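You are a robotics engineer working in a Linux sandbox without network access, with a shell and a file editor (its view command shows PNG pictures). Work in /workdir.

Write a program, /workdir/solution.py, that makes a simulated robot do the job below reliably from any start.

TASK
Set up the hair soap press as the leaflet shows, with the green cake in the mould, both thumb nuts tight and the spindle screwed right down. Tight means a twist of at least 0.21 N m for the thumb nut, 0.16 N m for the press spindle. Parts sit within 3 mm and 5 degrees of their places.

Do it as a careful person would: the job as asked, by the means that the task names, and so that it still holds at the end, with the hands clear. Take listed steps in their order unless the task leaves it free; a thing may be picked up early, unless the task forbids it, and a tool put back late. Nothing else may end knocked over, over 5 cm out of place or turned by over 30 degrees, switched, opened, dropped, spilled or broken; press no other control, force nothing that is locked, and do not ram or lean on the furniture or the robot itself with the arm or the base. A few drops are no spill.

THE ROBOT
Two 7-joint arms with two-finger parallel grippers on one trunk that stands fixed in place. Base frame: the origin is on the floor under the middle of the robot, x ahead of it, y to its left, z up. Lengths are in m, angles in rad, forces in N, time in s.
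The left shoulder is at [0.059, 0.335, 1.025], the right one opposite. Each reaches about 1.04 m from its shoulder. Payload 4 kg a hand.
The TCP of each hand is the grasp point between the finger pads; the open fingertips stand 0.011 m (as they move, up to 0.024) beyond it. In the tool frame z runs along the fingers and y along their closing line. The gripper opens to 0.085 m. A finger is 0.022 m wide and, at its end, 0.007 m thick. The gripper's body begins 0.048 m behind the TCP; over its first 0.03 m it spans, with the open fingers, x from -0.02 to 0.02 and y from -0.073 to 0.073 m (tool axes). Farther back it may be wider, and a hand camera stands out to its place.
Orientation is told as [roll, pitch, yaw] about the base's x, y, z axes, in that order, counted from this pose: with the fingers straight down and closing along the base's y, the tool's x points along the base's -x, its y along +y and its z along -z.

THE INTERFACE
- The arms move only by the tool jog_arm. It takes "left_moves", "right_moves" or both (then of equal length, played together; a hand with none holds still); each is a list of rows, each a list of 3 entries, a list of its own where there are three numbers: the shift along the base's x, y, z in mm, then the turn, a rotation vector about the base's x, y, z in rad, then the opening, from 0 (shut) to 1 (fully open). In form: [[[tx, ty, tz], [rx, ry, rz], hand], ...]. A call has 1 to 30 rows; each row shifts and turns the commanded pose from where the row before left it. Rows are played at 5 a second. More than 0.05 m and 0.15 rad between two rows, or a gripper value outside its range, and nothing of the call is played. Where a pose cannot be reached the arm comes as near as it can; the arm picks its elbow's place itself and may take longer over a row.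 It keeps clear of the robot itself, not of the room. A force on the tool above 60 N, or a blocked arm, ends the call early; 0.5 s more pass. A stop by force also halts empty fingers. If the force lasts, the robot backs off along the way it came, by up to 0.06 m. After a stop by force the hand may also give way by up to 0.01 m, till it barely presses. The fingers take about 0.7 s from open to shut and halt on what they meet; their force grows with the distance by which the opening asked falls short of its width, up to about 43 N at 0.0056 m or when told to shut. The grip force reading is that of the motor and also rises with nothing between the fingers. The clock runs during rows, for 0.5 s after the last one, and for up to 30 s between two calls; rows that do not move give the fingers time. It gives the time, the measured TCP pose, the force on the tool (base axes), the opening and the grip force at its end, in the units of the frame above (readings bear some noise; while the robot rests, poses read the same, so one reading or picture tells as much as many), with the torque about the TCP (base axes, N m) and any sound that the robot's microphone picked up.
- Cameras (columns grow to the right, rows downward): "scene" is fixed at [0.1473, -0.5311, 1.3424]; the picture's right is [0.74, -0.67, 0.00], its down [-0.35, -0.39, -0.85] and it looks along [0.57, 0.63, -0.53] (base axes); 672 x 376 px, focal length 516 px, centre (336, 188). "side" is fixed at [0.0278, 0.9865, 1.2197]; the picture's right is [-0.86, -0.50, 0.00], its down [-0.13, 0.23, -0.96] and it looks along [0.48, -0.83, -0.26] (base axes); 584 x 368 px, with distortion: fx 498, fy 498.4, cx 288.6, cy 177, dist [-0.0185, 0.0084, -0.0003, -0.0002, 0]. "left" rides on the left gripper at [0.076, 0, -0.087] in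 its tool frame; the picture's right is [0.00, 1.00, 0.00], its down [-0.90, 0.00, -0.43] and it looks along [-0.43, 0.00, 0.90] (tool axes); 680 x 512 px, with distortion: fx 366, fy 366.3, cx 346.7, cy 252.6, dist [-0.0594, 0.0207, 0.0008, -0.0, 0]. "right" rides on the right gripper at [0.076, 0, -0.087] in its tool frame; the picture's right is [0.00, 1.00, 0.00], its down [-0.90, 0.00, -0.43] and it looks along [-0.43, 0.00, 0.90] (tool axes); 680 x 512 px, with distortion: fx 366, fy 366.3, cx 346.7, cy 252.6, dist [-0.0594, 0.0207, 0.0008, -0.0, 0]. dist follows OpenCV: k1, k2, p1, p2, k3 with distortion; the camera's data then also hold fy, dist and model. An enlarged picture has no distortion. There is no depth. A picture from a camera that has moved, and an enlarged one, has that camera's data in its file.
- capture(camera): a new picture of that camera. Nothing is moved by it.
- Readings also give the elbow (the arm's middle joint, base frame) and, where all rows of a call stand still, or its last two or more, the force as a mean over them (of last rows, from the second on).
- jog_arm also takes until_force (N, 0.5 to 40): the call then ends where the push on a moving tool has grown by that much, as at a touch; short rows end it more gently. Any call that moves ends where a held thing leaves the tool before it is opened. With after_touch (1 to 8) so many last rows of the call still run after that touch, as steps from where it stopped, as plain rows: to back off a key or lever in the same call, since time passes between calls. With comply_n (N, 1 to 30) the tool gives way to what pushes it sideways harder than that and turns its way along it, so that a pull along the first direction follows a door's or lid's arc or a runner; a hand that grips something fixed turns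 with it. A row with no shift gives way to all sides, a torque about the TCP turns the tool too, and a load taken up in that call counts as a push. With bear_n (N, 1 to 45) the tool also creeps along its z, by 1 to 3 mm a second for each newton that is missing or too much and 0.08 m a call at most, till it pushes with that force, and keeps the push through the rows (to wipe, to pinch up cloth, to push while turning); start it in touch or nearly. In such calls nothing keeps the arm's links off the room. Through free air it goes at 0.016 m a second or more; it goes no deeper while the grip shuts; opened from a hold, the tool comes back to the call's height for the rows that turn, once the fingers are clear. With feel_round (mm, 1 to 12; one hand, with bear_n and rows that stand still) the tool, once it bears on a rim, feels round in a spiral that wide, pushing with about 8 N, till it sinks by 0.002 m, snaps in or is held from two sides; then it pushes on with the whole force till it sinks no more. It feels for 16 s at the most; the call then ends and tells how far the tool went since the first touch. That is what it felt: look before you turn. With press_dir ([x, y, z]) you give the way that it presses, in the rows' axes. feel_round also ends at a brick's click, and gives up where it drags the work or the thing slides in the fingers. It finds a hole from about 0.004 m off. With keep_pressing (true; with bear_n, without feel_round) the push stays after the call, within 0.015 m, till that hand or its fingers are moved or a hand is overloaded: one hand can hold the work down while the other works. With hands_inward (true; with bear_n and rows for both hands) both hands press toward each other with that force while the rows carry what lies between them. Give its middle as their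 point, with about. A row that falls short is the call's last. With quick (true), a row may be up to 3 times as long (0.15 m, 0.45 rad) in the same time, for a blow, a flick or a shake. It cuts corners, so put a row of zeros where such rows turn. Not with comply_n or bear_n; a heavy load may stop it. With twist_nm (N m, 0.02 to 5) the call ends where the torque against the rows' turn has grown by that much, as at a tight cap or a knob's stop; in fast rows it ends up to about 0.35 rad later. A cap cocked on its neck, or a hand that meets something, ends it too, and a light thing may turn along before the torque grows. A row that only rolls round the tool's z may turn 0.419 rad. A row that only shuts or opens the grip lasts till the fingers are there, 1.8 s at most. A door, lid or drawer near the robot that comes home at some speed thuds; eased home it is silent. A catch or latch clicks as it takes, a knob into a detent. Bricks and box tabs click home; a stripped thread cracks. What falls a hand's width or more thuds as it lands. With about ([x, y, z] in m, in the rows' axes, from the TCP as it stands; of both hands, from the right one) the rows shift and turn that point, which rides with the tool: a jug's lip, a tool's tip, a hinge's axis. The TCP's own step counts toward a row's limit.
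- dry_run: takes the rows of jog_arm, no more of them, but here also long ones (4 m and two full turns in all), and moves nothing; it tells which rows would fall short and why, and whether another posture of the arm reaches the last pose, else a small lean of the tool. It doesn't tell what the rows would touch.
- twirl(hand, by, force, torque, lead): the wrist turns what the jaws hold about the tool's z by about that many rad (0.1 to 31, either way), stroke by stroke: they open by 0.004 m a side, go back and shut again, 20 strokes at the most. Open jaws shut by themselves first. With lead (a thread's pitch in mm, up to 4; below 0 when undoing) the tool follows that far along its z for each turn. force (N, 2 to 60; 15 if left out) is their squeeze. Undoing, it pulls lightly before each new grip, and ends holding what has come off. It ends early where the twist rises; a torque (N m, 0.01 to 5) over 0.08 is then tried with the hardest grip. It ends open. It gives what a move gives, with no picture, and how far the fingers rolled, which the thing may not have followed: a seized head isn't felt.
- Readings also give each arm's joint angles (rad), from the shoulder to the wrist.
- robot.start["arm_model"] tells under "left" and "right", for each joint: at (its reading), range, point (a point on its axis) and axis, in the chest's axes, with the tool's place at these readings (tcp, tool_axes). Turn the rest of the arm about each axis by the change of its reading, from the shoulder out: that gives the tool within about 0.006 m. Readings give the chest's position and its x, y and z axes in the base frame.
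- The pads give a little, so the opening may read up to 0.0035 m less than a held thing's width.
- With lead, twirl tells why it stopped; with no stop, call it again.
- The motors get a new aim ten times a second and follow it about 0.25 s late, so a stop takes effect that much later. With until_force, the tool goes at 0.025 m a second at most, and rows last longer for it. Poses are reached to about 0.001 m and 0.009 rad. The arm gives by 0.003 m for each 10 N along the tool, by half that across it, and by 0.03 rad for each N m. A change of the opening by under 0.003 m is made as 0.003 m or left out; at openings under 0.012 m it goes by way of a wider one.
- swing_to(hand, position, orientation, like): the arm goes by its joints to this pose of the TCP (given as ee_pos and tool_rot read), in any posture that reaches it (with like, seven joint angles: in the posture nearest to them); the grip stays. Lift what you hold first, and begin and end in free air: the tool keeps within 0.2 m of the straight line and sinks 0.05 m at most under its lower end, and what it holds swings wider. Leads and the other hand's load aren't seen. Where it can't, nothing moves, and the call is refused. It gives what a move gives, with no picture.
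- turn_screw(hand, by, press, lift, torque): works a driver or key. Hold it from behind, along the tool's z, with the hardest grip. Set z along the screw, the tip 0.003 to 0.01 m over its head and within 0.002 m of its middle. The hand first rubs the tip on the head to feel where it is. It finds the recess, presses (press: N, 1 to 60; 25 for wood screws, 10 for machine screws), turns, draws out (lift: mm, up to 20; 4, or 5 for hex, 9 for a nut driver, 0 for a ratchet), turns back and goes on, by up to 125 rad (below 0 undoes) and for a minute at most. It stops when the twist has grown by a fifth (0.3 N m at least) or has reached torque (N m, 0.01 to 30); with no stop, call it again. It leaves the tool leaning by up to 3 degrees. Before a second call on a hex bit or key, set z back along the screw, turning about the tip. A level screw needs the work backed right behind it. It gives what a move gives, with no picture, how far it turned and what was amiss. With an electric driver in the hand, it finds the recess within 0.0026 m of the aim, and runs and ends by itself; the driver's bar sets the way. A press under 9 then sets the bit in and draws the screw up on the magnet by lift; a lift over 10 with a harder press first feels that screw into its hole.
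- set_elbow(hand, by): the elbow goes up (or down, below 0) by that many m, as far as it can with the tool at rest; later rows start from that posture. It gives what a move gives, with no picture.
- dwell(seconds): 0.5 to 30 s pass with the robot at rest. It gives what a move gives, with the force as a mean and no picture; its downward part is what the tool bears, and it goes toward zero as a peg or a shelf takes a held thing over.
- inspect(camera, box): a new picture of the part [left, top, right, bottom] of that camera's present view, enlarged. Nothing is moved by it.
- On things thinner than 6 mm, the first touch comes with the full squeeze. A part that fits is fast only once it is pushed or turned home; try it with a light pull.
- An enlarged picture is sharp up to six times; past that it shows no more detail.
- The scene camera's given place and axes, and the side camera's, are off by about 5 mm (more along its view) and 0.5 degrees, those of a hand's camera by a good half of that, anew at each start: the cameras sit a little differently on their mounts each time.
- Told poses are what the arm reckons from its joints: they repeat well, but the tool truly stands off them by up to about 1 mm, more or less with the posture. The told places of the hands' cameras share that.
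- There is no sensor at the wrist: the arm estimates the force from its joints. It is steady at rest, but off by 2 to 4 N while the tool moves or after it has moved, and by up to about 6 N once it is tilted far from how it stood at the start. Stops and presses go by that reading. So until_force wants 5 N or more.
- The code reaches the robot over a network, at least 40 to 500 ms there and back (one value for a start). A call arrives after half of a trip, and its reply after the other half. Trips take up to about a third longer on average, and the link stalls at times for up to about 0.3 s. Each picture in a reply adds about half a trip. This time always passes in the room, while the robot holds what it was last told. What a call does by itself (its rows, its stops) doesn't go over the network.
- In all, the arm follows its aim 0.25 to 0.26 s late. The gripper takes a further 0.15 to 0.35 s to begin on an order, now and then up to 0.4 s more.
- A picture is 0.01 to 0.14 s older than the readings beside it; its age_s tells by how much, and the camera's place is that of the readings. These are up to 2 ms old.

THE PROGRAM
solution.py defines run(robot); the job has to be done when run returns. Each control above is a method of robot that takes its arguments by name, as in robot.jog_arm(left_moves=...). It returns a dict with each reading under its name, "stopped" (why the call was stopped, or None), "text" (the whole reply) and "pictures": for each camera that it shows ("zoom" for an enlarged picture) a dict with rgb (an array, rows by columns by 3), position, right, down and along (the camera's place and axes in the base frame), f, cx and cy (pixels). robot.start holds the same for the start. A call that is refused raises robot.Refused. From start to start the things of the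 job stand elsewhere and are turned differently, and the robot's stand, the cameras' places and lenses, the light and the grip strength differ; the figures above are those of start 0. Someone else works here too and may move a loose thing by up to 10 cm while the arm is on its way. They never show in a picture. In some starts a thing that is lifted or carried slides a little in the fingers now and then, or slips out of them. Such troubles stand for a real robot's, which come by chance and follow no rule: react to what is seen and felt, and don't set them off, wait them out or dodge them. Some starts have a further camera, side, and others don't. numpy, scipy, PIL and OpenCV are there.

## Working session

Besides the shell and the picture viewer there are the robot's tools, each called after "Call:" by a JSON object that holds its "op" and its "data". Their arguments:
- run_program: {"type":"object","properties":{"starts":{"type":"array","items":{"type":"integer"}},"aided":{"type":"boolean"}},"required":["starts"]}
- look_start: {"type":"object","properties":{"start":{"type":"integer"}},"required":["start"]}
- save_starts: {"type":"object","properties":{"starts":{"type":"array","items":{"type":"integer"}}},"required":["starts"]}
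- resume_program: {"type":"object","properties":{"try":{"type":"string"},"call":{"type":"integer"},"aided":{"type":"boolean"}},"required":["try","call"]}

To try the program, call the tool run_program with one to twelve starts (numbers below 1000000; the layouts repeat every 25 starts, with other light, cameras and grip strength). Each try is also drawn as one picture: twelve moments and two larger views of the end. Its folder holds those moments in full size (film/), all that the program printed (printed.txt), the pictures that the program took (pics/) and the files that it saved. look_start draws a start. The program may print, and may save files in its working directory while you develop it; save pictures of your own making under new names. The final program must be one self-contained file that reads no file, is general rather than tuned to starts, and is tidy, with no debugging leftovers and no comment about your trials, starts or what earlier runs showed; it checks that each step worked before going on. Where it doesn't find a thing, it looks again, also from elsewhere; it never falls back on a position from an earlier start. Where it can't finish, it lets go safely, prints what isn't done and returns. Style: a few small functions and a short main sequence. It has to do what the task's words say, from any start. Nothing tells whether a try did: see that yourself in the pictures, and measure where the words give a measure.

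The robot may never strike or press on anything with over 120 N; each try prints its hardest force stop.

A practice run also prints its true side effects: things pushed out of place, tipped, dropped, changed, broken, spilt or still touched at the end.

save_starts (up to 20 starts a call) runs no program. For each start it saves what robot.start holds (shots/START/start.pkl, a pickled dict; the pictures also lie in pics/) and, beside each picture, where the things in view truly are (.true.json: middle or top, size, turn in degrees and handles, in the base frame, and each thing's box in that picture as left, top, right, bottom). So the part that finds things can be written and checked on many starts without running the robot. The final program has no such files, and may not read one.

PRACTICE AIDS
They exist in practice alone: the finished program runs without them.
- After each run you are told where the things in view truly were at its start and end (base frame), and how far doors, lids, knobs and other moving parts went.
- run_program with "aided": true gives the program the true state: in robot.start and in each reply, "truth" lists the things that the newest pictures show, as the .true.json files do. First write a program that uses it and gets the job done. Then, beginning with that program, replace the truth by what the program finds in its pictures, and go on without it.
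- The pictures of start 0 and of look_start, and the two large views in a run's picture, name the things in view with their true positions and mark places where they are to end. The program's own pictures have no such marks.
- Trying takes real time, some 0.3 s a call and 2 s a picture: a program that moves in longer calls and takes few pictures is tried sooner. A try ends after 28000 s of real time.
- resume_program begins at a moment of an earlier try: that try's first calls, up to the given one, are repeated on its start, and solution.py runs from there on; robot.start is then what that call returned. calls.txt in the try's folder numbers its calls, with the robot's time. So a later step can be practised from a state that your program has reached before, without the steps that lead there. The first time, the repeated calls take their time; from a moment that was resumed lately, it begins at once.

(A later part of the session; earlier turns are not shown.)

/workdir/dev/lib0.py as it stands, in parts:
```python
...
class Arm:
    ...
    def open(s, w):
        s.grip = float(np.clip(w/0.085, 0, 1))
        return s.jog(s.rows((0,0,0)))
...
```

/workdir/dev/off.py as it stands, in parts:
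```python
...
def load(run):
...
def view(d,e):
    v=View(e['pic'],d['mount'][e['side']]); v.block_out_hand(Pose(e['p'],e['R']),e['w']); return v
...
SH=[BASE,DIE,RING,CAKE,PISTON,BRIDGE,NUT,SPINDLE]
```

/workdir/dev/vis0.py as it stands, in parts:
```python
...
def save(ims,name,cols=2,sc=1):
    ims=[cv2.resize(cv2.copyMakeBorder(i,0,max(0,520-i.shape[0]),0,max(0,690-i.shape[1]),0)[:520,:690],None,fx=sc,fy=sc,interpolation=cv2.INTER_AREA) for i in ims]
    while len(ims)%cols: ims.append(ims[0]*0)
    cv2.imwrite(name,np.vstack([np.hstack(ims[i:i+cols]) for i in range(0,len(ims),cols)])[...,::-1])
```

```bash
cd /workdir && cat src/a_head.py src/b_shapes.py src/c_vision.py
```

```text
"""Sets up the hair soap press: die, ring, cake, piston, bridge, two thumb nuts and the spindle.

Every part is found and measured by fitting a model of its edges to the hand cameras' pictures.
Lengths are in m and angles in rad. A part's own frame has its origin in the middle of its underside.
"""
from itertools import product

import cv2
import numpy as np
from numpy.linalg import norm
from scipy.spatial.transform import Rotation

MM, DEG = 0.001, np.pi / 180
UP = np.array([0.0, 0.0, 1.0])


class Trouble(Exception):
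    """A step did not work."""


# ---------------------------------------------------------------- poses

class Pose:
    """A rigid motion; `a @ b` chains two of them, or moves the points b."""

    def __init__(self, p=(0, 0, 0), R=np.eye(3)):
        self.p, self.R = np.array(p, float), np.array(R, float)

    def __matmul__(self, other):
        if isinstance(other, Pose):
            return Pose(self @ other.p, self.R @ other.R)
        return np.asarray(other) @ self.R.T + self.p

    def __add__(self, shift):
        return Pose(self.p + shift, self.R)

    @property
    def inv(self):
        return Pose(-self.p @ self.R, self.R.T)

    @property
    def axis(self):
        return self.R[:, 2]

    @property
    def yaw(self):
        return np.arctan2(self.R[1, 0], self.R[0, 0])

    @property
    def tilt(self):
        return np.arccos(np.clip(self.R[2, 2], -1, 1))


def turn(x=0.0, y=0.0, z=0.0):
    return Rotation.from_rotvec([x, y, z]).as_matrix()


def rotation_between(a, b):
    return Rotation.from_matrix(b @ a.T).as_rotvec()


def level(angle):
    return np.array([np.cos(angle), np.sin(angle), 0.0])


def wrap(angle):
    return (angle + np.pi) % (2 * np.pi) - np.pi


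def hand_axes(heading, lean):
    """Tool axes with the camera on the side of `heading` and the fingers leaning that way."""
    return turn(z=heading) @ turn(y=-lean) @ np.diag([1.0, -1.0, -1.0])


def grid(*axes):
    return np.stack(np.meshgrid(*axes, indexing="ij"), -1).reshape(-1, len(axes))


# ---------------------------------------------------------------- the things (sizes in mm)

def circle(r, z, x=0.0, lobes=0.0):
    a = np.linspace(0, 2 * np.pi, int(np.clip(3 * r, 16, 60)) + 1)
    r = r + lobes * np.cos(6 * a)
    return np.c_[x + r * np.cos(a), r * np.sin(a), z + 0 * a]


def line(a, b, step=5.0):
    return np.linspace(a, b, int(norm(np.subtract(b, a)) / step) + 2)


def rectangle(length, width, z, corner):
    x, y = length / 2, width / 2
    return [edge for s in (1, -1) for edge in (line([corner - x, s * y, z], [x - corner, s * y, z]),
                                               line([s * x, corner - y, z], [s * x, y - corner, z]))]


class Shape:
    """A thing's sharp edges, its upright cylinders (x, radius, foot, top) and a block (length, width, top).

    For the first search it has a round mark (radius, height), a test of its colour and its likely turns.
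    """

    def __init__(self, name, edges, barrels=(), block=None, mark=None, tint=None, turns=(np.eye(3),)):
        self.name, self.tint, self.turns = name, tint, turns
        self.points = np.vstack([(e[1:] + e[:-1]) / 2 for e in edges]) * MM
        self.tangents = np.vstack([np.diff(e, axis=0) for e in edges])
        self.tangents /= norm(self.tangents, axis=1, keepdims=True)
        self.barrels = np.reshape(barrels, (-1, 4)) * MM
        self.block = block and np.array(block) * MM
        self.mark = mark and np.array(mark) * MM
        self.height = self.points[:, 2].max()
        self.middle = UP * self.height / 2
        self.radius = norm(self.points - self.middle, axis=1).max()

    def hides(self, points, eye):
        """Which points (own frame) the cylinders hide from the eye."""
        ray, hidden, skin = eye - points, np.zeros(len(points), bool), 0.4 * MM
        for x, r, foot, top in self.barrels:
            ends = (np.array([[foot + skin], [top - skin]]) - points[:, 2]) / (ray[:, 2] + 1e-12)
            enter, leave = np.maximum(ends.min(0), 0), ends.max(0)
            offset = points[:, :2] - [x, 0]
            nearest = np.clip(-(offset * ray[:, :2]).sum(1) / (ray[:, :2] ** 2 + 1e-12).sum(1), enter, leave)
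            hidden |= (leave > enter) & (norm(offset + nearest[:, None] * ray[:, :2], axis=1) < r - skin)
        return hidden

    def outline(self, eye):
        """The points and tangents of the edges and flanks that show from the eye (own frame)."""
        points, tangents = [self.points], [self.tangents]
        for x, r, foot, top in self.barrels:
            distance = np.hypot(eye[0] - x, eye[1])
            if distance > max(r, 0.2 * abs(eye[2])):
                z = np.arange(foot + 2 * MM, top - 1.5 * MM, 2.5 * MM)
                for side in (1, -1):
                    flank = r * level(np.arctan2(eye[1], eye[0] - x) + side * np.arccos(r / distance))
                    points.append(flank + [x, 0, 0] + z[:, None] * UP)
                    tangents.append(np.tile(UP, (len(z), 1)))
        points, tangents = np.vstack(points), np.vstack(tangents)
        shown = ~self.hides(points, eye)
        return points[shown], tangents[shown]


def yaws(count, span=np.pi):
    return [turn(z=a) for a in np.arange(count) * span / count]


def tipped(tilt, count):
    return [R @ turn(y=tilt) for R in yaws(count, 2 * np.pi)]


def red(r, g, b, usual):
    return (r > 1.6 * g) & (r > 1.7 * b)


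def lime(r, g, b, usual):
    return (g > 0.95 * r) & (g > 1.3 * b) & (r > 1.15 * b)


def green(r, g, b, usual):
    return (g > 1.08 * r) & (g > 1.04 * b)


def white(r, g, b, usual):
    return (np.minimum(r, b) > 0.72 * np.maximum(r, b)) & (g > np.minimum(1.1 * usual, 225))


def black(r, g, b, usual):
    return (g < 0.6 * usual) & (g < 1.2 * np.maximum(r, b)) & (r < 1.25 * b)


POST = 70
ASKEW = [np.eye(3)] + tipped(15 * DEG, 8) + tipped(27 * DEG, 8)
BASE = Shape("press base",
             rectangle(182.9, 109.2, 13.8, 12) + [circle(30.9, 12.6)]
             + [circle(r, z, x) for x in (POST, -POST) for r, z in ((8, 84.6), (3, 107.6))],
             [(x, *post) for x in (POST, -POST) for post in ((8, 14, 84.6), (3.9, 84.6, 107))],
             block=(184, 110, 14), mark=(30.5, 13), tint=green, turns=yaws(45))
DIE = Shape("flower die", [circle(29.5, 0.3), circle(29.5, 8), circle(24.5, 17), circle(23.3, 18)],
            [(0, 29.5, 0, 8), (0, 24.5, 8, 17)], mark=(29.5, 8), tint=white, turns=ASKEW)
RING = Shape("mould ring", [circle(29, 0), circle(29, 44), circle(26.1, 44)],
             [(0, 29, 0, 43.5)], mark=(28, 44), turns=ASKEW)
CAKE = Shape("soap cake", [circle(22.3, 1.5), circle(22.2, 20.5)],
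             [(0, 22.4, 1, 20.5)], mark=(22.5, 20), tint=lime, turns=ASKEW)
PISTON = Shape("press piston", [circle(24.4, 0.5), circle(24.3, 15.7), circle(10.7, 31.7)],
               [(0, 24.5, 0, 15.7), (0, 11, 16, 31.5)], mark=(24.5, 15), tint=red, turns=ASKEW)
BRIDGE = Shape("press bridge",
               rectangle(172, 32, 14, 7) + [circle(6.6, 14), circle(4.9, 14, POST), circle(4.9, 14, -POST)],
               block=(172, 32, 14), mark=(6.6, 14), turns=yaws(45))
NUT = Shape("thumb nut", [circle(13.5, 14), circle(4.3, 14), circle(13.8, 1)],
            [(0, 13.7, 1, 13.5)], mark=(14, 13), turns=ASKEW[:9])
SPINDLE = Shape("press spindle",
                [circle(19.3, z, lobes=1.7) for z in (37.7, 52.3)] + [circle(17.6, 54, lobes=1.7)]
                + [circle(11, 16), circle(11, 21), circle(4.2, 0)],
                [(0, 5, 0, 16), (0, 11, 16, 21), (0, 6, 21, 36), (0, 18, 36.5, 53.5)], mark=(19, 25), tint=black,
                turns=[R @ spin for R in [np.eye(3)] + tipped(65 * DEG, 24) + tipped(90 * DEG, 24)
                       for spin in yaws(3, 60 * DEG)])
PADS = Shape("finger pads", [line(np.multiply(a, (1, s, 1)), np.multiply(b, (1, s, 1)), 1.2) for s in (1, -1) for a, b in (
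    ((10.6, 44.62, -23), (10.6, 44.62, 5)), ((10.6, 49.68, -23), (10.6, 49.68, 5)),
    ((10.6, 45.3, -25.4), (10.6, 49, -25.4)), ((10.6, 45.3, 9.01), (10.6, 49, 9.01)),
    ((-5, 42.55, 11.36), (5, 42.55, 11.36)), ((-10.6, 42.55, -12), (-10.6, 42.55, 5)))])


# ---------------------------------------------------------------- seeing

def fingertip(opening):
    """How far the fingertips stand beyond the TCP."""
    return np.sqrt(0.0571 ** 2 - (opening / 2 - 0.0055) ** 2) - 0.0325


class View:
    """An enlarged picture from a hand camera, with the camera's corrected pose."""

    def __init__(self, picture, mount):
        axes = Rotation.from_matrix(np.column_stack([picture[k] for k in ("right", "down", "along")]))
        self.camera = Pose(picture["position"], axes.as_matrix()) @ mount
        self.f, self.centre = picture["f"], np.array([picture["cx"], picture["cy"]]) - 0.5
        self.rgb = cv2.GaussianBlur(picture["rgb"].astype(np.float32), (0, 0), 1.0)
        self.free = np.pad(np.ones(np.subtract(self.rgb.shape[:2], 6), np.uint8), 3)
        self.fields = {}

    def project(self, points):
        local = self.camera.inv @ points
        depth = np.maximum(local[..., 2], 0.005)
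        return self.centre + self.f * local[..., :2] / depth[..., None], depth

    def block_out(self, corners):
        """Marks what a convex body hides."""
        pixels = np.clip(self.project(corners)[0], -2e4, 2e4).astype(np.int32)
        cv2.fillConvexPoly(self.free, cv2.convexHull(pixels), 0)

    def block_out_hand(self, tool, opening):
        inner, tip = opening / 2 - 0.5 * MM, fingertip(opening) + 0.5 * MM
        for s in (1, -1):
            self.block_out(tool @ grid((-0.012, 0.012), (s * inner, s * (inner + 0.012)), (tip - 0.04, tip)))
            self.block_out(tool @ grid((-0.02, 0.02), (s * inner, s * 0.075), (-0.07, tip - 0.036)))
        self.block_out(tool @ grid((-0.02, 0.02), (-0.07, 0.07), (-0.08, -0.046)))

    @staticmethod
    def sample(image, pixels):
        flat = pixels.reshape(-1, pixels.shape[-2], 2).astype(np.float32)
        return cv2.remap(image, flat, None, cv2.INTER_LINEAR).reshape(pixels.shape[:-1] + image.shape[2:])

    def field(self, blur):
        """The direction of the picture's edges as a double angle, weak where there are none."""
        blur = round(np.clip(blur, 0.8, 14) ** 0.5 * 3) ** 2 / 9
        if blur not in self.fields:
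            gx, gy = (cv2.Sobel(self.rgb, -1, *d) / 8 for d in ((1, 0), (0, 1)))
            tensor = np.stack([(gx * gx - gy * gy).sum(2), (2 * gx * gy).sum(2), (gx * gx + gy * gy).sum(2)], -1)
            tensor = cv2.GaussianBlur(tensor / np.sqrt(tensor[..., 2:] + 4), (0, 0), blur)
            self.fields[blur] = tensor[..., :2] / (tensor[..., 2:] + 4 / blur ** 0.5) * self.free[..., None]
        return self.fields[blur]

    def outline(self, shape, pose):
        """The shape's visible edge points, their pixels and depths, and the edges' normals in the picture."""
        points, tangents = shape.outline(pose.inv @ self.camera.p)
        pixels, depth = self.project(pose @ points)
        along = self.project(pose @ (points + 1e-4 * tangents))[0] - pixels
        return pose @ points, pixels, depth, along[:, ::-1] * (-1, 1) / (norm(along, axis=1, keepdims=True) + 1e-12)

    def agreement(self, shape, pose, shifts, slack):
        """For each shift of the pose: the summed agreement with the picture's edges, and the points seen."""
        points, _, depth, normal = self.outline(shape, pose)
        pixels = self.project(points + shifts[:, None])[0]
        double = np.c_[normal[:, 0] ** 2 - normal[:, 1] ** 2, 2 * normal[:, 0] * normal[:, 1]].astype(np.float32)
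        found = self.sample(self.field(slack * self.f / depth.mean()), pixels)
        return np.array([np.einsum("spk,pk->s", found, double), self.sample(self.free, pixels).sum(1)])

    def edge_planes(self, shape, pose, reach):
        """Each outline point with the normal of the plane through the camera and the nearest real edge."""
        points, pixels, depth, normal = self.outline(shape, pose)
        span = np.clip(reach * self.f / depth.mean(), 2.5, 40)
        steps = np.arange(-span - 1, span + 1.1, 0.5)
        across = pixels[:, None] + steps[:, None] * normal[:, None]
        profile = sum(self.sample(self.rgb, across + a * normal[:, None, ::-1] * (-1, 1)) for a in (-2, 0, 2)) / 3
        slope = norm(profile[:, 2:] - profile[:, :-2], axis=2) * self.sample(self.free, across)[:, 1:-1]
        before, at, after, steps = slope[:, :-2], slope[:, 1:-1], slope[:, 2:], steps[2:-2]
        merit = ((at > before) & (at >= after) & (at > 2.5)) * np.sqrt(at) * np.exp(-(steps / span) ** 2)
        best = np.arange(len(points)), merit.argmax(1)
        offset = steps[best[1]] + 0.25 * (before - after)[best] / np.minimum((before - 2 * at + after)[best], -1e-6)
        planes = np.c_[normal, -((normal * (pixels - self.centre)).sum(1) + offset) / self.f] @ self.camera.R.T
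        good = (merit[best] > 0) & (self.sample(self.free, pixels) > 0)
        return points[good], planes[good]


def agreement(views, shape, pose, shifts=np.zeros((1, 3)), slack=0.0):
    """From 0 to 1: how well the shape's edges lie on those in the pictures, for each shift of the pose."""
    total, seen = sum(view.agreement(shape, pose, shifts, slack) for view in views)
    return total / np.maximum(seen, 0.35 * len(shape.points))


def refine(views, shape, pose, reach=3 * MM, flat=False):
    """Draws the shape's edges onto those in the pictures; a flat one keeps its tilt."""
    damping = np.diag([0.02] * 3 + [1e3 if flat else 1e-5] * 2 + [1e-5])
    for reach in np.geomspace(reach, 0.4 * MM, 9):
        found = [(*view.edge_planes(shape, pose, reach), view.camera.p) for view in views]
        points, planes = (np.vstack([f[k] for f in found]) for k in (0, 1))
        errors = np.concatenate([((p - eye) * n).sum(1) for p, n, eye in found])
        middle = pose @ shape.middle
        jacobian, step = np.c_[planes, np.cross(points - middle, planes)], np.zeros(6)
        for _ in range(4):
            weighted = jacobian.T / (1 + ((errors + jacobian @ step) / (0.3 * reach)) ** 2)
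            step = -np.linalg.solve(weighted @ jacobian + damping, weighted @ errors)
        pose = Pose(middle + step[:3], turn(*step[3:]) @ pose.R) + -turn(*step[3:]) @ pose.R @ shape.middle
    return pose


def locate(views, shape, middle, turns, spread, tries=6, flat=False):
    """The best fit (agreement, pose) of the shape with its middle within `spread` (x, y, z) of a point."""
    step = max(spread) / 4
    shifts = grid(*(np.arange(-round(s / step), round(s / step) + 1) * step for s in spread))
    guesses = []
    for R in turns:
        pose = Pose(middle - R @ shape.middle, R)
        scores = agreement(views, shape, pose, shifts, 0.45 * step)
        guesses.append((scores.max(), pose + shifts[scores.argmax()]))
    guesses.sort(key=lambda guess: -guess[0])
    fits = [refine(views, shape, pose, max(step, 1.5 * MM), flat) for _, pose in guesses[:tries]]
    return max(((agreement(views, shape, pose)[0], pose) for pose in fits), key=lambda fit: fit[0])


def tinted(views, shape, places):
    """The share of the views in which each place has the shape's colour."""
    hits = seen = 0
    for view in views:
        pixels = view.project(places)[0][:, None]
        r, g, b = view.sample(view.rgb, pixels)[:, 0].T
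        free = view.sample(view.free, pixels)[:, 0]
        hits, seen = hits + free * shape.tint(r, g, b, np.median(view.rgb[view.free > 0, 1])), seen + free
    return hits / np.maximum(seen, 1)


def likely_places(views, shape, floor, count):
    """Where on the bench the shape's round mark and its colour show best."""
    radius, height = shape.mark
    step = 2.5 * MM
    xs, ys = np.arange(0.44, 0.92, step), np.arange(-0.52, 0.56, step)
    places = grid(xs, ys, [floor + height])
    mark = Shape("mark", [circle(radius / MM, 0)])
    score = np.concatenate([agreement(views, mark, Pose(chunk[0]), chunk - chunk[0], 1.5 * MM)
                            for chunk in np.array_split(places, 24)]).reshape(len(xs), -1)
    if shape.tint:
        colour = np.concatenate([tinted(views, shape, chunk) for chunk in np.array_split(places, 3)])
        score = score + cv2.GaussianBlur(colour.reshape(score.shape), (0, 0), 0.5 * radius / step)
    found = []
    for _ in range(count):
        i, j = np.unravel_index(score.argmax(), score.shape)
        found.append(np.array([xs[i], ys[j], floor + height]))
        score[np.hypot(xs[:, None] - xs[i], ys - ys[j]) < 0.022] = -1
    return found
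```

```bash
cd /workdir && cat dev/off.py dev/t2.py dev/lib0.py dev/e3.py
```

```text
import pickle,time,glob
exec(''.join(open(f).read() for f in sorted(glob.glob('/workdir/src/[abc]_*.py'))))
np.set_printoptions(precision=4, suppress=True, linewidth=170)
from vis0 import save
def load(run):
    d=pickle.load(open(f'/workdir/runs/{run}/data.pkl','rb'))
    for e in d['data']:
        p=e['pic']; p['rgb']=cv2.imdecode(p['rgb'],1)
        if 'dist' in p:
            K=np.array([[p['f'],0,p['cx']-.5],[0,p['fy'],p['cy']-.5],[0,0,1]]); K2=K.copy(); K2[1,1]=p['f']
            p['rgb']=cv2.undistort(p['rgb'],K,np.array(p['dist']),None,K2)
    d['mount']={}; d['cal']={}
    for side in ('left','right'):
        E=[e for e in d['data'] if e['tag']=='finger' and e['side']==side]
        if not E: d['mount'][side]=Pose(); continue
        V=[View(e['pic'],Pose()) for e in E]; tool=Pose(E[0]['p'],E[0]['R']); cam=V[0].camera
        sc,seen=max((locate(V,PADS,tool@PADS.middle+cam.axis*dz,[tool.R],(6*MM,)*3) for dz in (-.007,0,.007)),key=lambda f:f[0])
        d['mount'][side]=cam.inv@tool@seen.inv@cam; d['cal'][side]=sc
    return d
def view(d,e):
    v=View(e['pic'],d['mount'][e['side']]); v.block_out_hand(Pose(e['p'],e['R']),e['w']); return v
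def draw(v,shape,pose,im=None):
    if im is None: im=np.clip(v.rgb*(0.6+0.4*v.free[...,None]),0,255).astype(np.uint8)
    for a in v.outline(shape,pose)[1]: cv2.circle(im,tuple(int(k) for k in np.clip(np.round(a*16),-1e6,1e6)),18,(255,0,255),-1,cv2.LINE_AA,4)
    return im
RUNS=[f'008_start{s}' for s in (1,3,4,5,6,9,11,12)]+['007_start8','006_start0']
SH=[BASE,DIE,RING,CAKE,PISTON,BRIDGE,NUT,SPINDLE]
from off import *
import sys
names=sys.argv[1:]
ims=[]
for run in RUNS[:9]:
    d=load(run); print(run)
    V=[view(d,e) for e in d['data'] if e['tag'].startswith('survey')]
    for sh in SH:
        if names and sh.name.split()[1] not in names: continue
        P=np.array(likely_places(V,sh,0.754,6))
        for k,t in enumerate([t for t in d['truth'] if t['name']==sh.name]):
            c=np.array(t['centre']); e=norm(P[:,:2]-c[:2],axis=1); t0=time.time()
            flat=sh in (BASE,BRIDGE); spread=(.016,.016,.016) if sh is SPINDLE else (.008,.008,.004)
            F=[locate(V,sh,np.r_[p[:2],0.754+(0.022 if sh is SPINDLE else sh.height/2)],sh.turns,spread,flat=flat,tries=3) for p in P[:4]]
            fs=sorted(F,key=lambda f:norm((f[1]@sh.middle-c)[:2])); sc,pose=fs[0]
            E=[x for x in d['data'] if x['tag']==(sh.name if sh is not BASE else 'base')]
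            E=E[2*k:2*k+2] if sh is not BASE else E[2:4]
            W=[view(d,x) for x in E]; t1=time.time()
            sc2,p2=locate(W,sh,pose@sh.middle,sh.turns,(.008,.008,.008),flat=flat)
            print('  %-8s rank %d(%2.0f) survey %.2f (others %s) err %s tilt %2.0f | close %.2f err %s tilt %4.1f/%2d %.1fs %.1fs'%(sh.name.split()[1],e.argmin(),e.min()*1000,sc,' '.join('%.2f'%f[0] for f in fs[1:]),np.round((pose@sh.middle-c)*1000),pose.tilt/DEG,sc2,np.round((p2@sh.middle-c)*1000,1),p2.tilt/DEG,t['tilt'],t1-t0,time.time()-t1))
            if sh is SPINDLE: ims+=[draw(v,sh,p2) for v in W]
if ims: save(ims[:12],'/workdir/pics/a.png',4,0.5)
import numpy as np, cv2, time, pickle
from scipy.spatial.transform import Rotation as Rot
np.set_printoptions(precision=4, suppress=True, linewidth=160)
R0 = np.diag([-1., 1., -1.])
UP = np.array([0, 0, 1.])
def ori(head, lean):
    h = np.array([np.cos(head), np.sin(head), 0.])
    x = h*np.cos(lean) + UP*np.sin(lean)
    z = h*np.sin(lean) - UP*np.cos(lean)
    return np.column_stack([x, np.cross(z, x), z])
D = np.radians
class Arm:
    def __init__(s, robot, side):
        s.robot, s.side = robot, side
        s.grip = 1.0
        s.read(robot.start)
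        s.grip = min(1, s.width/0.085)
    def read(s, r):
        s.r = r
        s.p = np.array(r[s.side+'_ee_pos'])
        s.R = Rot.from_euler('xyz', r[s.side+'_tool_rot']).as_matrix() @ R0
        s.f = np.array(r[s.side+'_force']); s.t = np.array(r[s.side+'_torque'])
        s.width = r[s.side+'_grip_width']; s.q = np.array(r[s.side+'_joint angles'])
        return r
    def jog(s, rows, **kw):
        for i in range(0, len(rows), 30):
            r = s.read(s.robot.jog_arm(**{s.side+'_moves': rows[i:i+30]}, **kw))
            if r['stopped']: print('STOPPED', r['stopped']); break
        return r
    def rows(s, d, w=(0,0,0), step=0.04, astep=0.14):
        d = np.array(d, float); w = np.array(w, float)
        n = max(1, int(np.ceil(np.linalg.norm(d)/step)), int(np.ceil(np.linalg.norm(w)/astep)))
        return [[list(map(float, d*1000/n)), list(map(float, w/n)), float(s.grip)]]*n
    def go(s, p, R=None, step=0.04, **kw):
        w = (0,0,0) if R is None else Rot.from_matrix(R @ s.R.T).as_rotvec()
        return s.jog(s.rows(np.array(p)-s.p, w, step), **kw)
    def by(s, d, w=(0,0,0), step=0.04, **kw):
        return s.jog(s.rows(d, w, step), **kw)
    def open(s, w):
        s.grip = float(np.clip(w/0.085, 0, 1))
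        return s.jog(s.rows((0,0,0)))
    def unwind(s):
        sg = 1 if s.side == 'left' else -1
        return s.jog([[[0,0,0],[0,0,sg*np.pi/8],s.grip]]*8)
    def show(s, tag=''):
        print(tag, s.side, 't', s.r['time'], 'p', s.p, 'rpy', s.r[s.side+'_tool_rot'], 'f', s.f, 'tq', s.t, 'w', s.width, s.r[s.side+'_grasp_force'], 'q', s.q)
    def cam_to(s, target, dist, R):
        p = np.array(target) - (R @ np.array([-0.43,0,0.903]))*dist - R @ np.array([0.076,0,-0.087])
        return s.go(p, R)
    def zoom(s, P, rad):
        c = s.p + s.R @ np.array([0.076,0,-0.087])
        A = s.R @ np.array([[0,1,0],[-.903,0,-.43],[-.43,0,.903]]).T
        v = A.T @ (np.array(P)-c)
        u = np.array([346.7,252.6]) + 366*v[:2]/v[2]; h = 366*rad/v[2]
        box = [int(max(0,u[0]-h*1.33)), int(max(0,u[1]-h)), int(min(680,u[0]+h*1.33)), int(min(512,u[1]+h))]
        return s.robot.inspect(camera=s.side, box=box)
def truth(r, name):
    return [t for t in r['truth'] if t['name'] == name]
def run(robot):
    L, Rr = Arm(robot,'left'), Arm(robot,'right')
    data=[]; T={}
    def note(r):
        for t in r.get('truth',[]): T[(t['name'],tuple(np.round(t['centre'],2)))]=t
    note(robot.start)
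    def keep(tag,a,f):
        a.jog(a.rows((0,0,0))); r=f()
        note(r)
        p=dict(list(r['pictures'].values())[0]); p['rgb']=cv2.imencode('.png',p['rgb'])[1]
        data.append(dict(tag=tag,side=a.side,pic=p,p=a.p,R=a.R,q=a.q,w=a.width))
    Rr.unwind(); L.unwind()
    for k,(x,lean,y) in enumerate(((0.45,45,0.2),(0.60,25.5,0.17))):
        for a,sg in ((L,1),(Rr,-1)):
            R=ori(0,D(lean)); a.go(np.array([x,sg*y,1.13])-R@np.array([0.076,0,-0.087]),R)
        for a in (L,Rr): keep(f'survey{k}',a,lambda:robot.capture(camera=a.side))
    park={'left':[0.45,0.35,1.05],'right':[0.45,-0.35,1.05]}
    get=lambda n:[t for t in T.values() if t['name']==n]
    b=np.array(get('press base')[0]['centre']); b[2]=0.79
    for a,o,sg,names in ((L,Rr,-1,('flower die','mould ring','soap cake','press piston','press bridge')),(Rr,L,1,('thumb nut','press spindle','press bridge'))):
        o.go(park[o.side],ori(0,D(25)))
        for h,lean,d in ((75,30,0.28),(60,55,0.3),(25,25,0.26),(25,45,0.4),(-10,50,0.3)):
            a.cam_to(b,d,ori(D(h*sg),D(lean)))
            keep('base',a,lambda:a.zoom(b,0.10))
            if d==0.26:
                for box in ([110,300,290,440],[410,300,590,440]): keep('finger',a,lambda:robot.inspect(camera=a.side,box=box))
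        for n in names:
            for t in get(n):
                c=np.array(t['centre'])
                a.go([a.p[0],a.p[1],max(a.p[2],0.93)])
                for h,lean,d in ((15,25,0.26),(25,50,0.28)):
                    a.cam_to(c,d,ori(D(h*sg),D(lean)))
                    keep(n,a,lambda:a.zoom(c,0.08 if n=='press bridge' else 0.045))
    pickle.dump(dict(data=data,truth=list(T.values())),open('data.pkl','wb'))
    print(len(data))
```

View /workdir/pics/a.png

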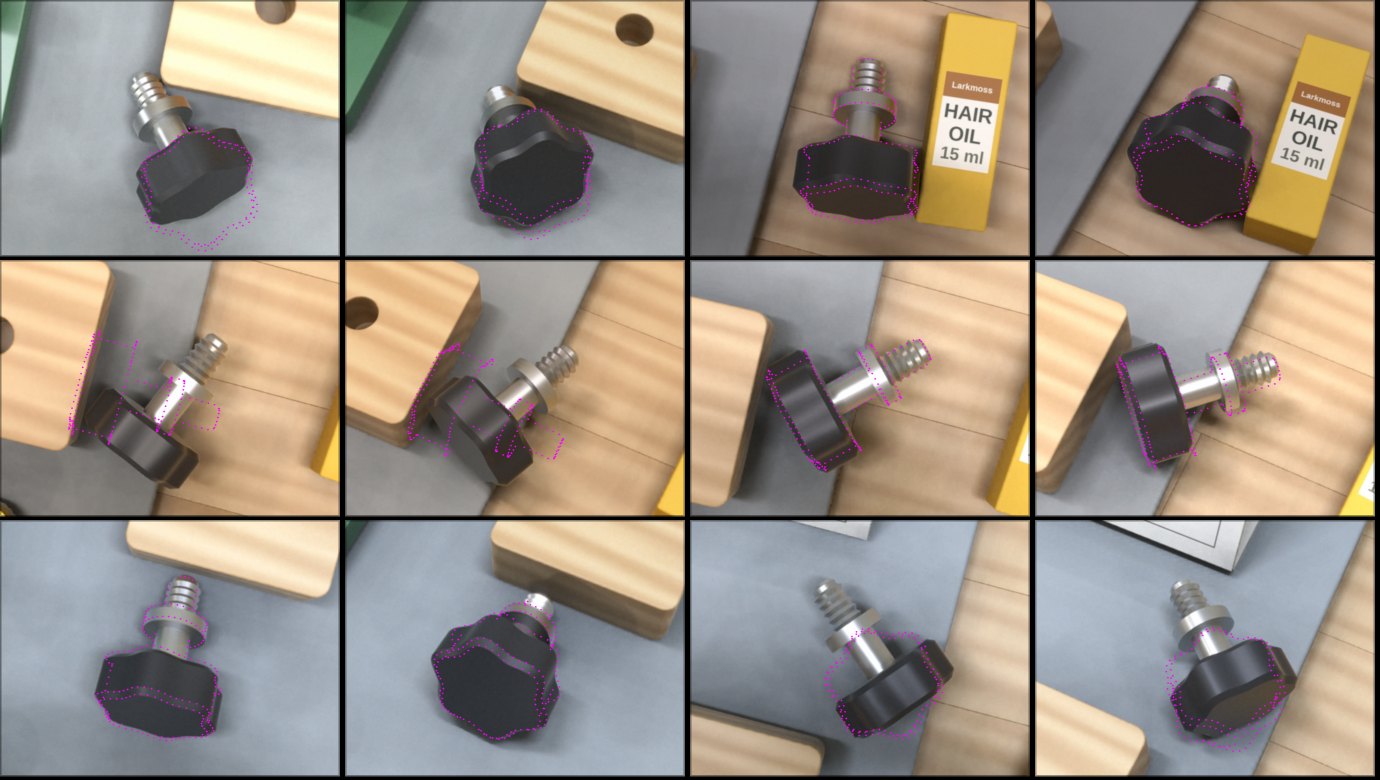

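View /workdir/start0/pics/000_scene.png

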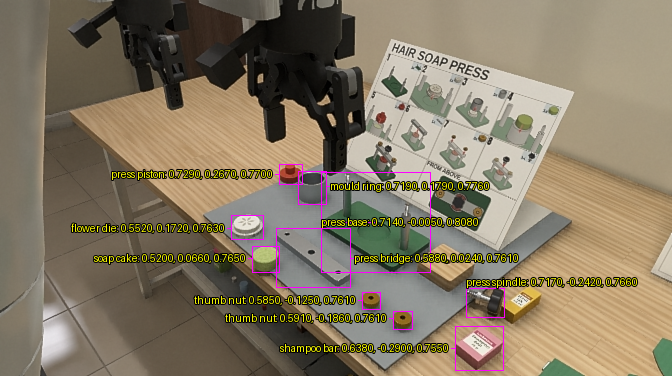

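```bash
cd /workdir && python3 -c "
import json,glob,pickle,numpy as np
for s in range(13):
    T={}
    for f in glob.glob(f'shots/{s}/**/*.true.json',recursive=True):
        j=json.load(open(f)); j=j if isinstance(j,list) else j.get('things',j)
        for t in j: T[(t['name'],tuple(np.round(t.get('centre',t.get('top',[0])),2)))]=t
    if s==0: print([ {k:v for k,v in t.items() if k!='box'} for t in T.values() if t['name'] in('leaflet','parts stand','press spindle','work board')]); print(sorted(set(t['name'] for t in T.values())))
    o=[]
    for t in sorted(T.values(),key=lambda t:t['name']):
        c=t.get('centre',t.get('top'))
        n=t['name'].split()[-1][:4]
        if n in('mail','tabl'): continue
        o.append('%s %d,%d%s%s'%(n,c[0]*1000,c[1]*1000,(' y%d'%t.get('turn',t.get('yaw',0))) if n in('base','brid','stan','leaf','cart','bar','boar') else '',(' t%d'%t['tilt']) if t.get('tilt') else ''))
    print(s,'|'.join(o))
d=pickle.load(open('shots/0/start.pkl','rb'))
for s in('left','right'): print(s,[(j['range'],np.round(j['at'],2)) for j in d['arm_model'][s]['joints']] if 'joints' in d['arm_model'][s] else d['arm_model'][s])
"
```

```text
[{'name': 'press spindle', 'centre': [0.717, -0.242, 0.766], 'size': [0.042, 0.042, 0.054], 'yaw': -162.0, 'tilt': 90, 'foot_top_z': [0.744, 0.789]}]
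['flower die', 'mould ring', 'press base', 'press bridge', 'press piston', 'press spindle', 'shampoo bar', 'soap cake', 'thumb nut']
0 die 552,172|ring 719,179|base 714,-5 y-88|brid 588,24 y-90|pist 729,267|spin 717,-242 t90|bar 638,-290 y-94|cake 520,66|nut 585,-125|nut 591,-186
1 die 711,232 t14|ring 709,126|base 714,-29 y-86|brid 590,-37 y-86|pist 554,222 t18|spin 692,-184 t65|bar 638,-340 y-94|cake 616,121|nut 542,-108|nut 572,-219
2 die 567,190|ear 572,-480|wall 658,-401|wall 658,-470|top 658,-435|cart 758,-285 y-94|ring 549,76|stan 739,-145 y-92|base 740,11 y78|brid 624,30 y85|pist 724,179|spin 677,-194 t90|bar 638,-290 y-94|cake 649,276|nut 575,-95|nut 556,-171
3 die 565,211|ear 572,-480|wall 658,-401|wall 658,-470|top 658,-435|cart 758,-291 y-84|ring 713,175|stan 724,-160 y-91|base 706,20 y-91|brid 548,16 y-85|pist 751,276 t23|spin 747,-258 t66|bar 638,-290 y-94|cake 647,216|nut 539,-137|nut 657,-187
4 die 543,358|ear 571,-380|wall 658,-301|top 658,-335|cart 758,-185 y-94|ring 720,292|stan 742,-43 y-89|base 718,137 y-89|brid 594,134 y-89|pist 743,399 t17|spin 737,-111 t90|bar 638,-190 y-94|cake 654,390 t27|nut 606,-6|nut 667,-53
5 die 567,228|ring 706,243|base 707,88 y-88|brid 529,33 y-96|pist 762,348 t20|spin 754,-161 t90|bar 638,-240 y-94|cake 558,299|nut 667,-94|nut 630,-153|boar 772,90 y-88
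6 die 571,170|ear 572,-530|wall 658,-451|top 658,-485|cart 758,-335 y-94|ring 712,128|stan 728,-207 y-90|base 708,-27 y-90|brid 551,-18 y89|pist 718,215|spin 665,-197 t66|bar 638,-340 y-94|cake 647,188|nut 589,-138|nut 546,-263|boar 773,-27 y-90
7 die 546,174|ring 710,180|stan 719,-155 y-91|base 702,25 y-91|brid 577,28 y-91|pist 759,268|spin 657,-135 t90|bar 638,-290 y-94|cake 630,252|nut 615,-113|nut 536,-134
8 die 648,80|ring 790,64|base 718,-65 y-175|brid 565,-89 y-88|pist 760,162|spin 727,-257|cake 616,192 t16|nut 556,-228|nut 581,-317
9 die 610,181|ring 581,282 t14|base 730,88 y-87|brid 593,19 y-90|pist 769,287 t14|spin 812,-199 t90|bar 638,-290 y-94|cake 687,284 t17|nut 655,-104|nut 592,-136
10 die 612,31|ear 571,-580|wall 658,-501|wall 658,-570|top 658,-535|cart 758,-385 y-94|ring 725,89|stan 738,-246 y-90|base 745,-81 y111|brid 563,-112 y-89|pist 736,197 t16|spin 738,-246|bar 638,-390 y-94|cake 614,157|nut 643,-231|nut 553,-311
11 die 596,216|ring 743,198|stan 746,-137 y-92|base 732,44 y-92|brid 541,3 y-94|pist 596,287|spin 769,-250 t66|bar 638,-290 y-94|cake 743,271|nut 594,-95|nut 676,-175
12 die 566,174|wall 658,-501|cart 758,-385 y-94|ring 797,166|stan 746,-249 y-88|base 735,-97 y-14|brid 595,-74 y-88|pist 632,65|spin 746,-249|bar 638,-390 y-94|cake 701,194 t17|nut 616,-223|nut 562,-241
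left {'at': [-0.27122, 0.37699, -0.98995, 1.51215, 0.31678, 1.42297, 2.40768], 'range': [[-3.05433, 3.05433], [-2.19911, 2.19911], [-3.05433, 3.05433], [0.03491, 2.53073], [-3.05433, 3.05433], [-2.04204, 2.04204], [-3.05433, 3.05433]], 'point': [[0.06, 0.33, -0.1284], [0.0586, 0.3352, 0.0], [0.1315, 0.3621, 0.1956], [0.2022, 0.3781, 0.3932], [0.3516, 0.2355, 0.3645], [0.4294, 0.1653, 0.3489], [0.4293, 0.1652, 0.1814]], 'axis': [[0.0, 0.0, -1.0], [-0.268, 0.9634, 0.0], [0.3546, 0.0986, 0.9298], [0.6018, 0.7369, -0.3077], [0.7351, -0.6618, -0.1472], [0.6691, 0.7432, 0.0004], [0.0004, 0.0002, -1.0]], 'slides': [False, False, False, False, False, False, False], 'tcp': [0.4294, 0.1652, 0.0394], 'tool_axes': [[-1.0, -0.001, -0.0004], [-0.001, 1.0, 0.0002], [0.0004, 0.0002, -1.0]]}
right {'at': [-0.10838, 0.28117, -0.71227, 1.40761, 0.18274, 1.51966, 2.54853], 'range': [[-3.05433, 3.05433], [-2.19911, 2.19911], [-3.05433, 3.05433], [0.03491, 2.53073], [-3.05433, 3.05433], [-2.04204, 2.04204], [-3.05433, 3.05433]], 'point': [[0.06, -0.33, -0.1284], [0.0594, -0.3353, 0.0], [0.1168, -0.348, 0.2021], [0.1714, -0.3491, 0.4054], [0.3405, -0.2274, 0.3959], [0.428, -0.1681, 0.3905], [0.4279, -0.1679, 0.223]], 'axis': [[0.0, 0.0, 1.0], [0.1081, 0.9941, 0.0], [-0.2759, 0.03, -0.9607], [-0.5424, 0.8203, 0.1814], [-0.8278, -0.5587, 0.0512], [-0.5594, 0.8289, 0.0], [0.0, 0.0, 1.0]], 'slides': [False, False, False, False, False, False, False], 'tcp': [0.4279, -0.1679, 0.081], 'tool_axes': [[-1.0, -0.0007, 0.0], [-0.0007, 1.0, 0.0], [0.0, 0.0, -1.0]]}
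```

```bash
cd /workdir/dev && cat vis0.py | grep -n "def save" -A12; python3 -c "
from off import *
d=load('008_start5')
print([t for t in d['truth'] if t['name'] not in [s.name for s in SH]])
ims=[np.clip(view(d,e).rgb,0,255).astype(np.uint8) for e in d['data'] if e['tag'].startswith('survey')]
save(ims,'/workdir/pics/a.png',2,0.9)
"; ls ../shots/5/pics ../runs/008_start5
```

```text
71:def save(ims,name,cols=2,sc=1):
72-    ims=[cv2.resize(cv2.copyMakeBorder(i,0,max(0,520-i.shape[0]),0,max(0,690-i.shape[1]),0)[:520,:690],None,fx=sc,fy=sc,interpolation=cv2.INTER_AREA) for i in ims]
73-    while len(ims)%cols: ims.append(ims[0]*0)
74-    cv2.imwrite(name,np.vstack([np.hstack(ims[i:i+cols]) for i in range(0,len(ims),cols)])[...,::-1])
[{'name': 'shampoo bar', 'centre': [0.638, -0.24, 0.755], 'size': [0.04, 0.056, 0.02], 'yaw': -94.0, 'tilt': 0, 'foot_top_z': [0.745, 0.765]}, {'name': 'work board', 'centre': [0.772, 0.09, 0.749], 'size': [0.5, 0.53, 0.009], 'yaw': -88.0, 'tilt': 0, 'foot_top_z': [0.745, 0.754]}, {'name': 'green mailer left inner wall', 'centre': [0.658, -0.351, 0.746], 'handles': [[0.658, -0.328, 0.746]], 'moves': 'turns', 'axis': [1.0, 0.0, 0.0], 'pivot': [0.658, -0.382, 0.746], 'now': 0.0, 'shut_open': [90.0, 0.0]}, {'name': 'green mailer left front ear', 'centre': [0.571, -0.43, 0.746], 'handles': [[0.575, -0.411, 0.746]], 'moves': 'turns', 'axis': [1.0, 0.0, 0.0], 'pivot': [0.569, -0.455, 0.746], 'now': -0.0, 'shut_open': [90.0, 0.0]}, {'name': 'green mailer left wall top', 'centre': [0.658, -0.385, 0.746], 'moves': 'turns', 'axis': [1.0, 0.0, 0.0], 'pivot': [0.658, -0.389, 0.746], 'now': 0.0, 'shut_open': [90.0, 0.0]}, {'name': 'parts stand', 'centre': [0.734, -0.091, 0.766], 'size': [0.07, 0.07, 0.025], 'yaw': -88.0, 'tilt': 0, 'foot_top_z': [0.754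, 0.779]}, {'name': 'hair oil carton', 'centre': [0.758, -0.235, 0.756], 'size': [0.024, 0.072, 0.022], 'yaw': -94.0, 'tilt': 0, 'foot_top_z': [0.745, 0.767]}, {'name': 'green mailer left outer wall', 'centre': [0.658, -0.42, 0.746], 'moves': 'turns', 'axis': [1.0, 0.0, 0.0], 'pivot': [0.658, -0.452, 0.746], 'now': -0.0, 'shut_open': [90.0, 0.0]}, {'name': 'leaflet', 'centre': [0.935, 0.097, 0.887], 'size': [0.42, 0.193, 0.265], 'yaw': -88.0, 'tilt': 0, 'foot_top_z': [0.754, 1.019]}, {'name': 'green mailer front wall', 'centre': [0.57, -0.55, 0.746], 'moves': 'turns', 'axis': [0.0, 1.0, 0.0], 'pivot': [0.602, -0.55, 0.746], 'now': 0.0, 'shut_open': [90.0, 0.0]}, {'name': 'green mailer', 'centre': [0.658, -0.55, 0.746], 'size': [0.196, 0.113, 0.003], 'yaw': -90.0, 'tilt': 0, 'foot_top_z': [0.745, 0.748]}, {'name': 'green mailer left back ear', 'centre': [0.745, -0.43, 0.746], 'handles': [[0.741, -0.411, 0.746]], 'moves': 'turns', 'axis': [1.0, 0.0, 0.0], 'pivot': [0.747, -0.455, 0.746], 'now': 0.0, 'shut_open': [90.0, 0.0]}]
../runs/008_start5:
calls.txt
data.pkl
film
film.png
pics
printed.txt
solution.py

../shots/5/pics:
000_left.json
000_left.png
000_left.true.json
000_right.json
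000_right.png
000_right.true.json
000_scene.json
000_scene.png
000_scene.true.json
000_side.json
000_side.png
000_side.true.json
```

View /workdir/pics/a.png

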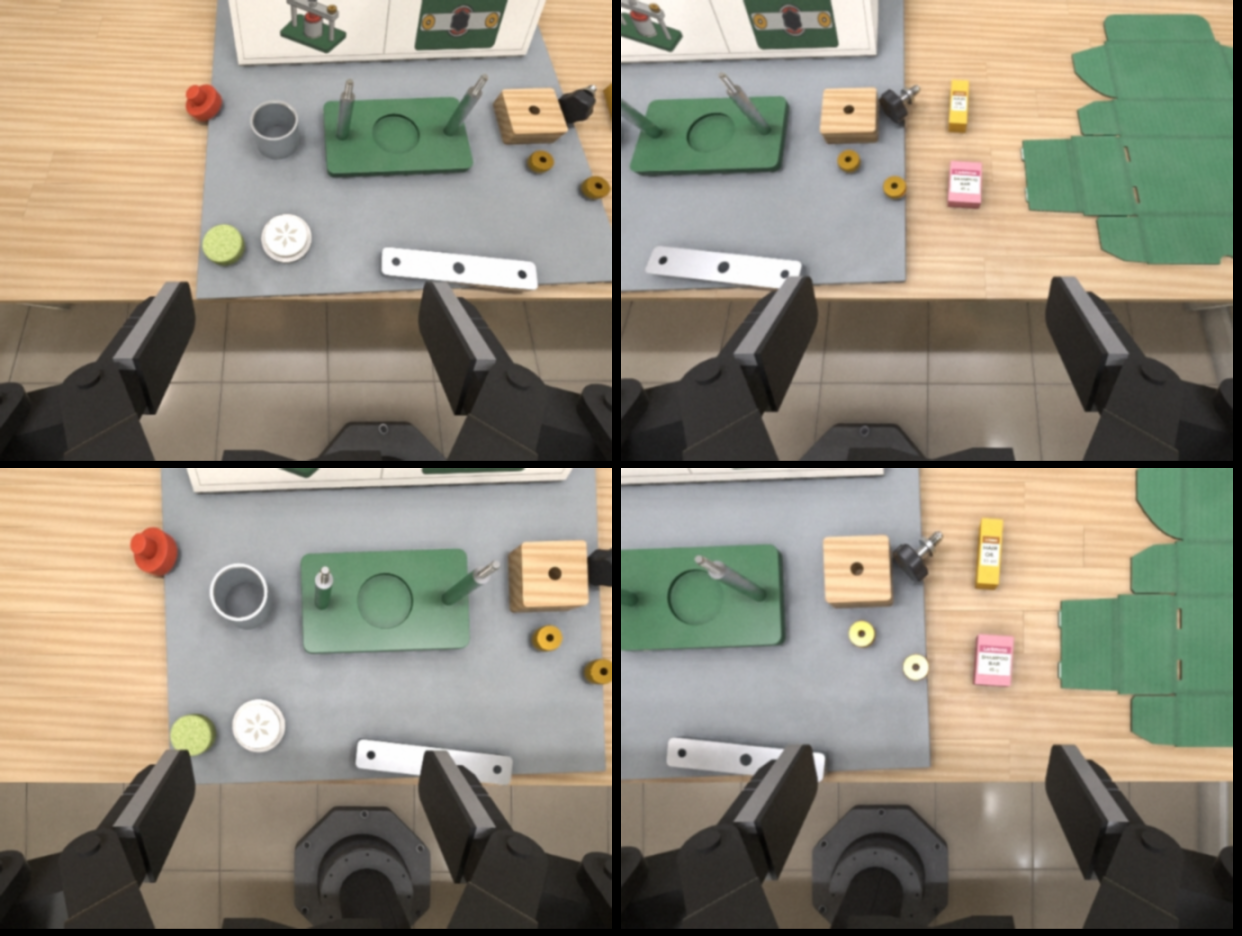

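```bash
cd /workdir/dev && python3 -c "
from off import *
ims=[]
for run,k in (('008_start5',0),('008_start4',0),('008_start6',1),('008_start12',0),('008_start12',1),('008_start9',0)):
    d=load(run)
    e=[x for x in d['data'] if x['tag']=='press spindle'][k]
    im=e['pic']['rgb'].astype(np.float32); im=(255*(im/255)**0.55).astype(np.uint8)
    ims.append(cv2.resize(im[60:460,110:640],(690,520),interpolation=cv2.INTER_CUBIC))
save(ims,'/workdir/pics/a.png',3,0.8)
"
```

```text
(no output)
```

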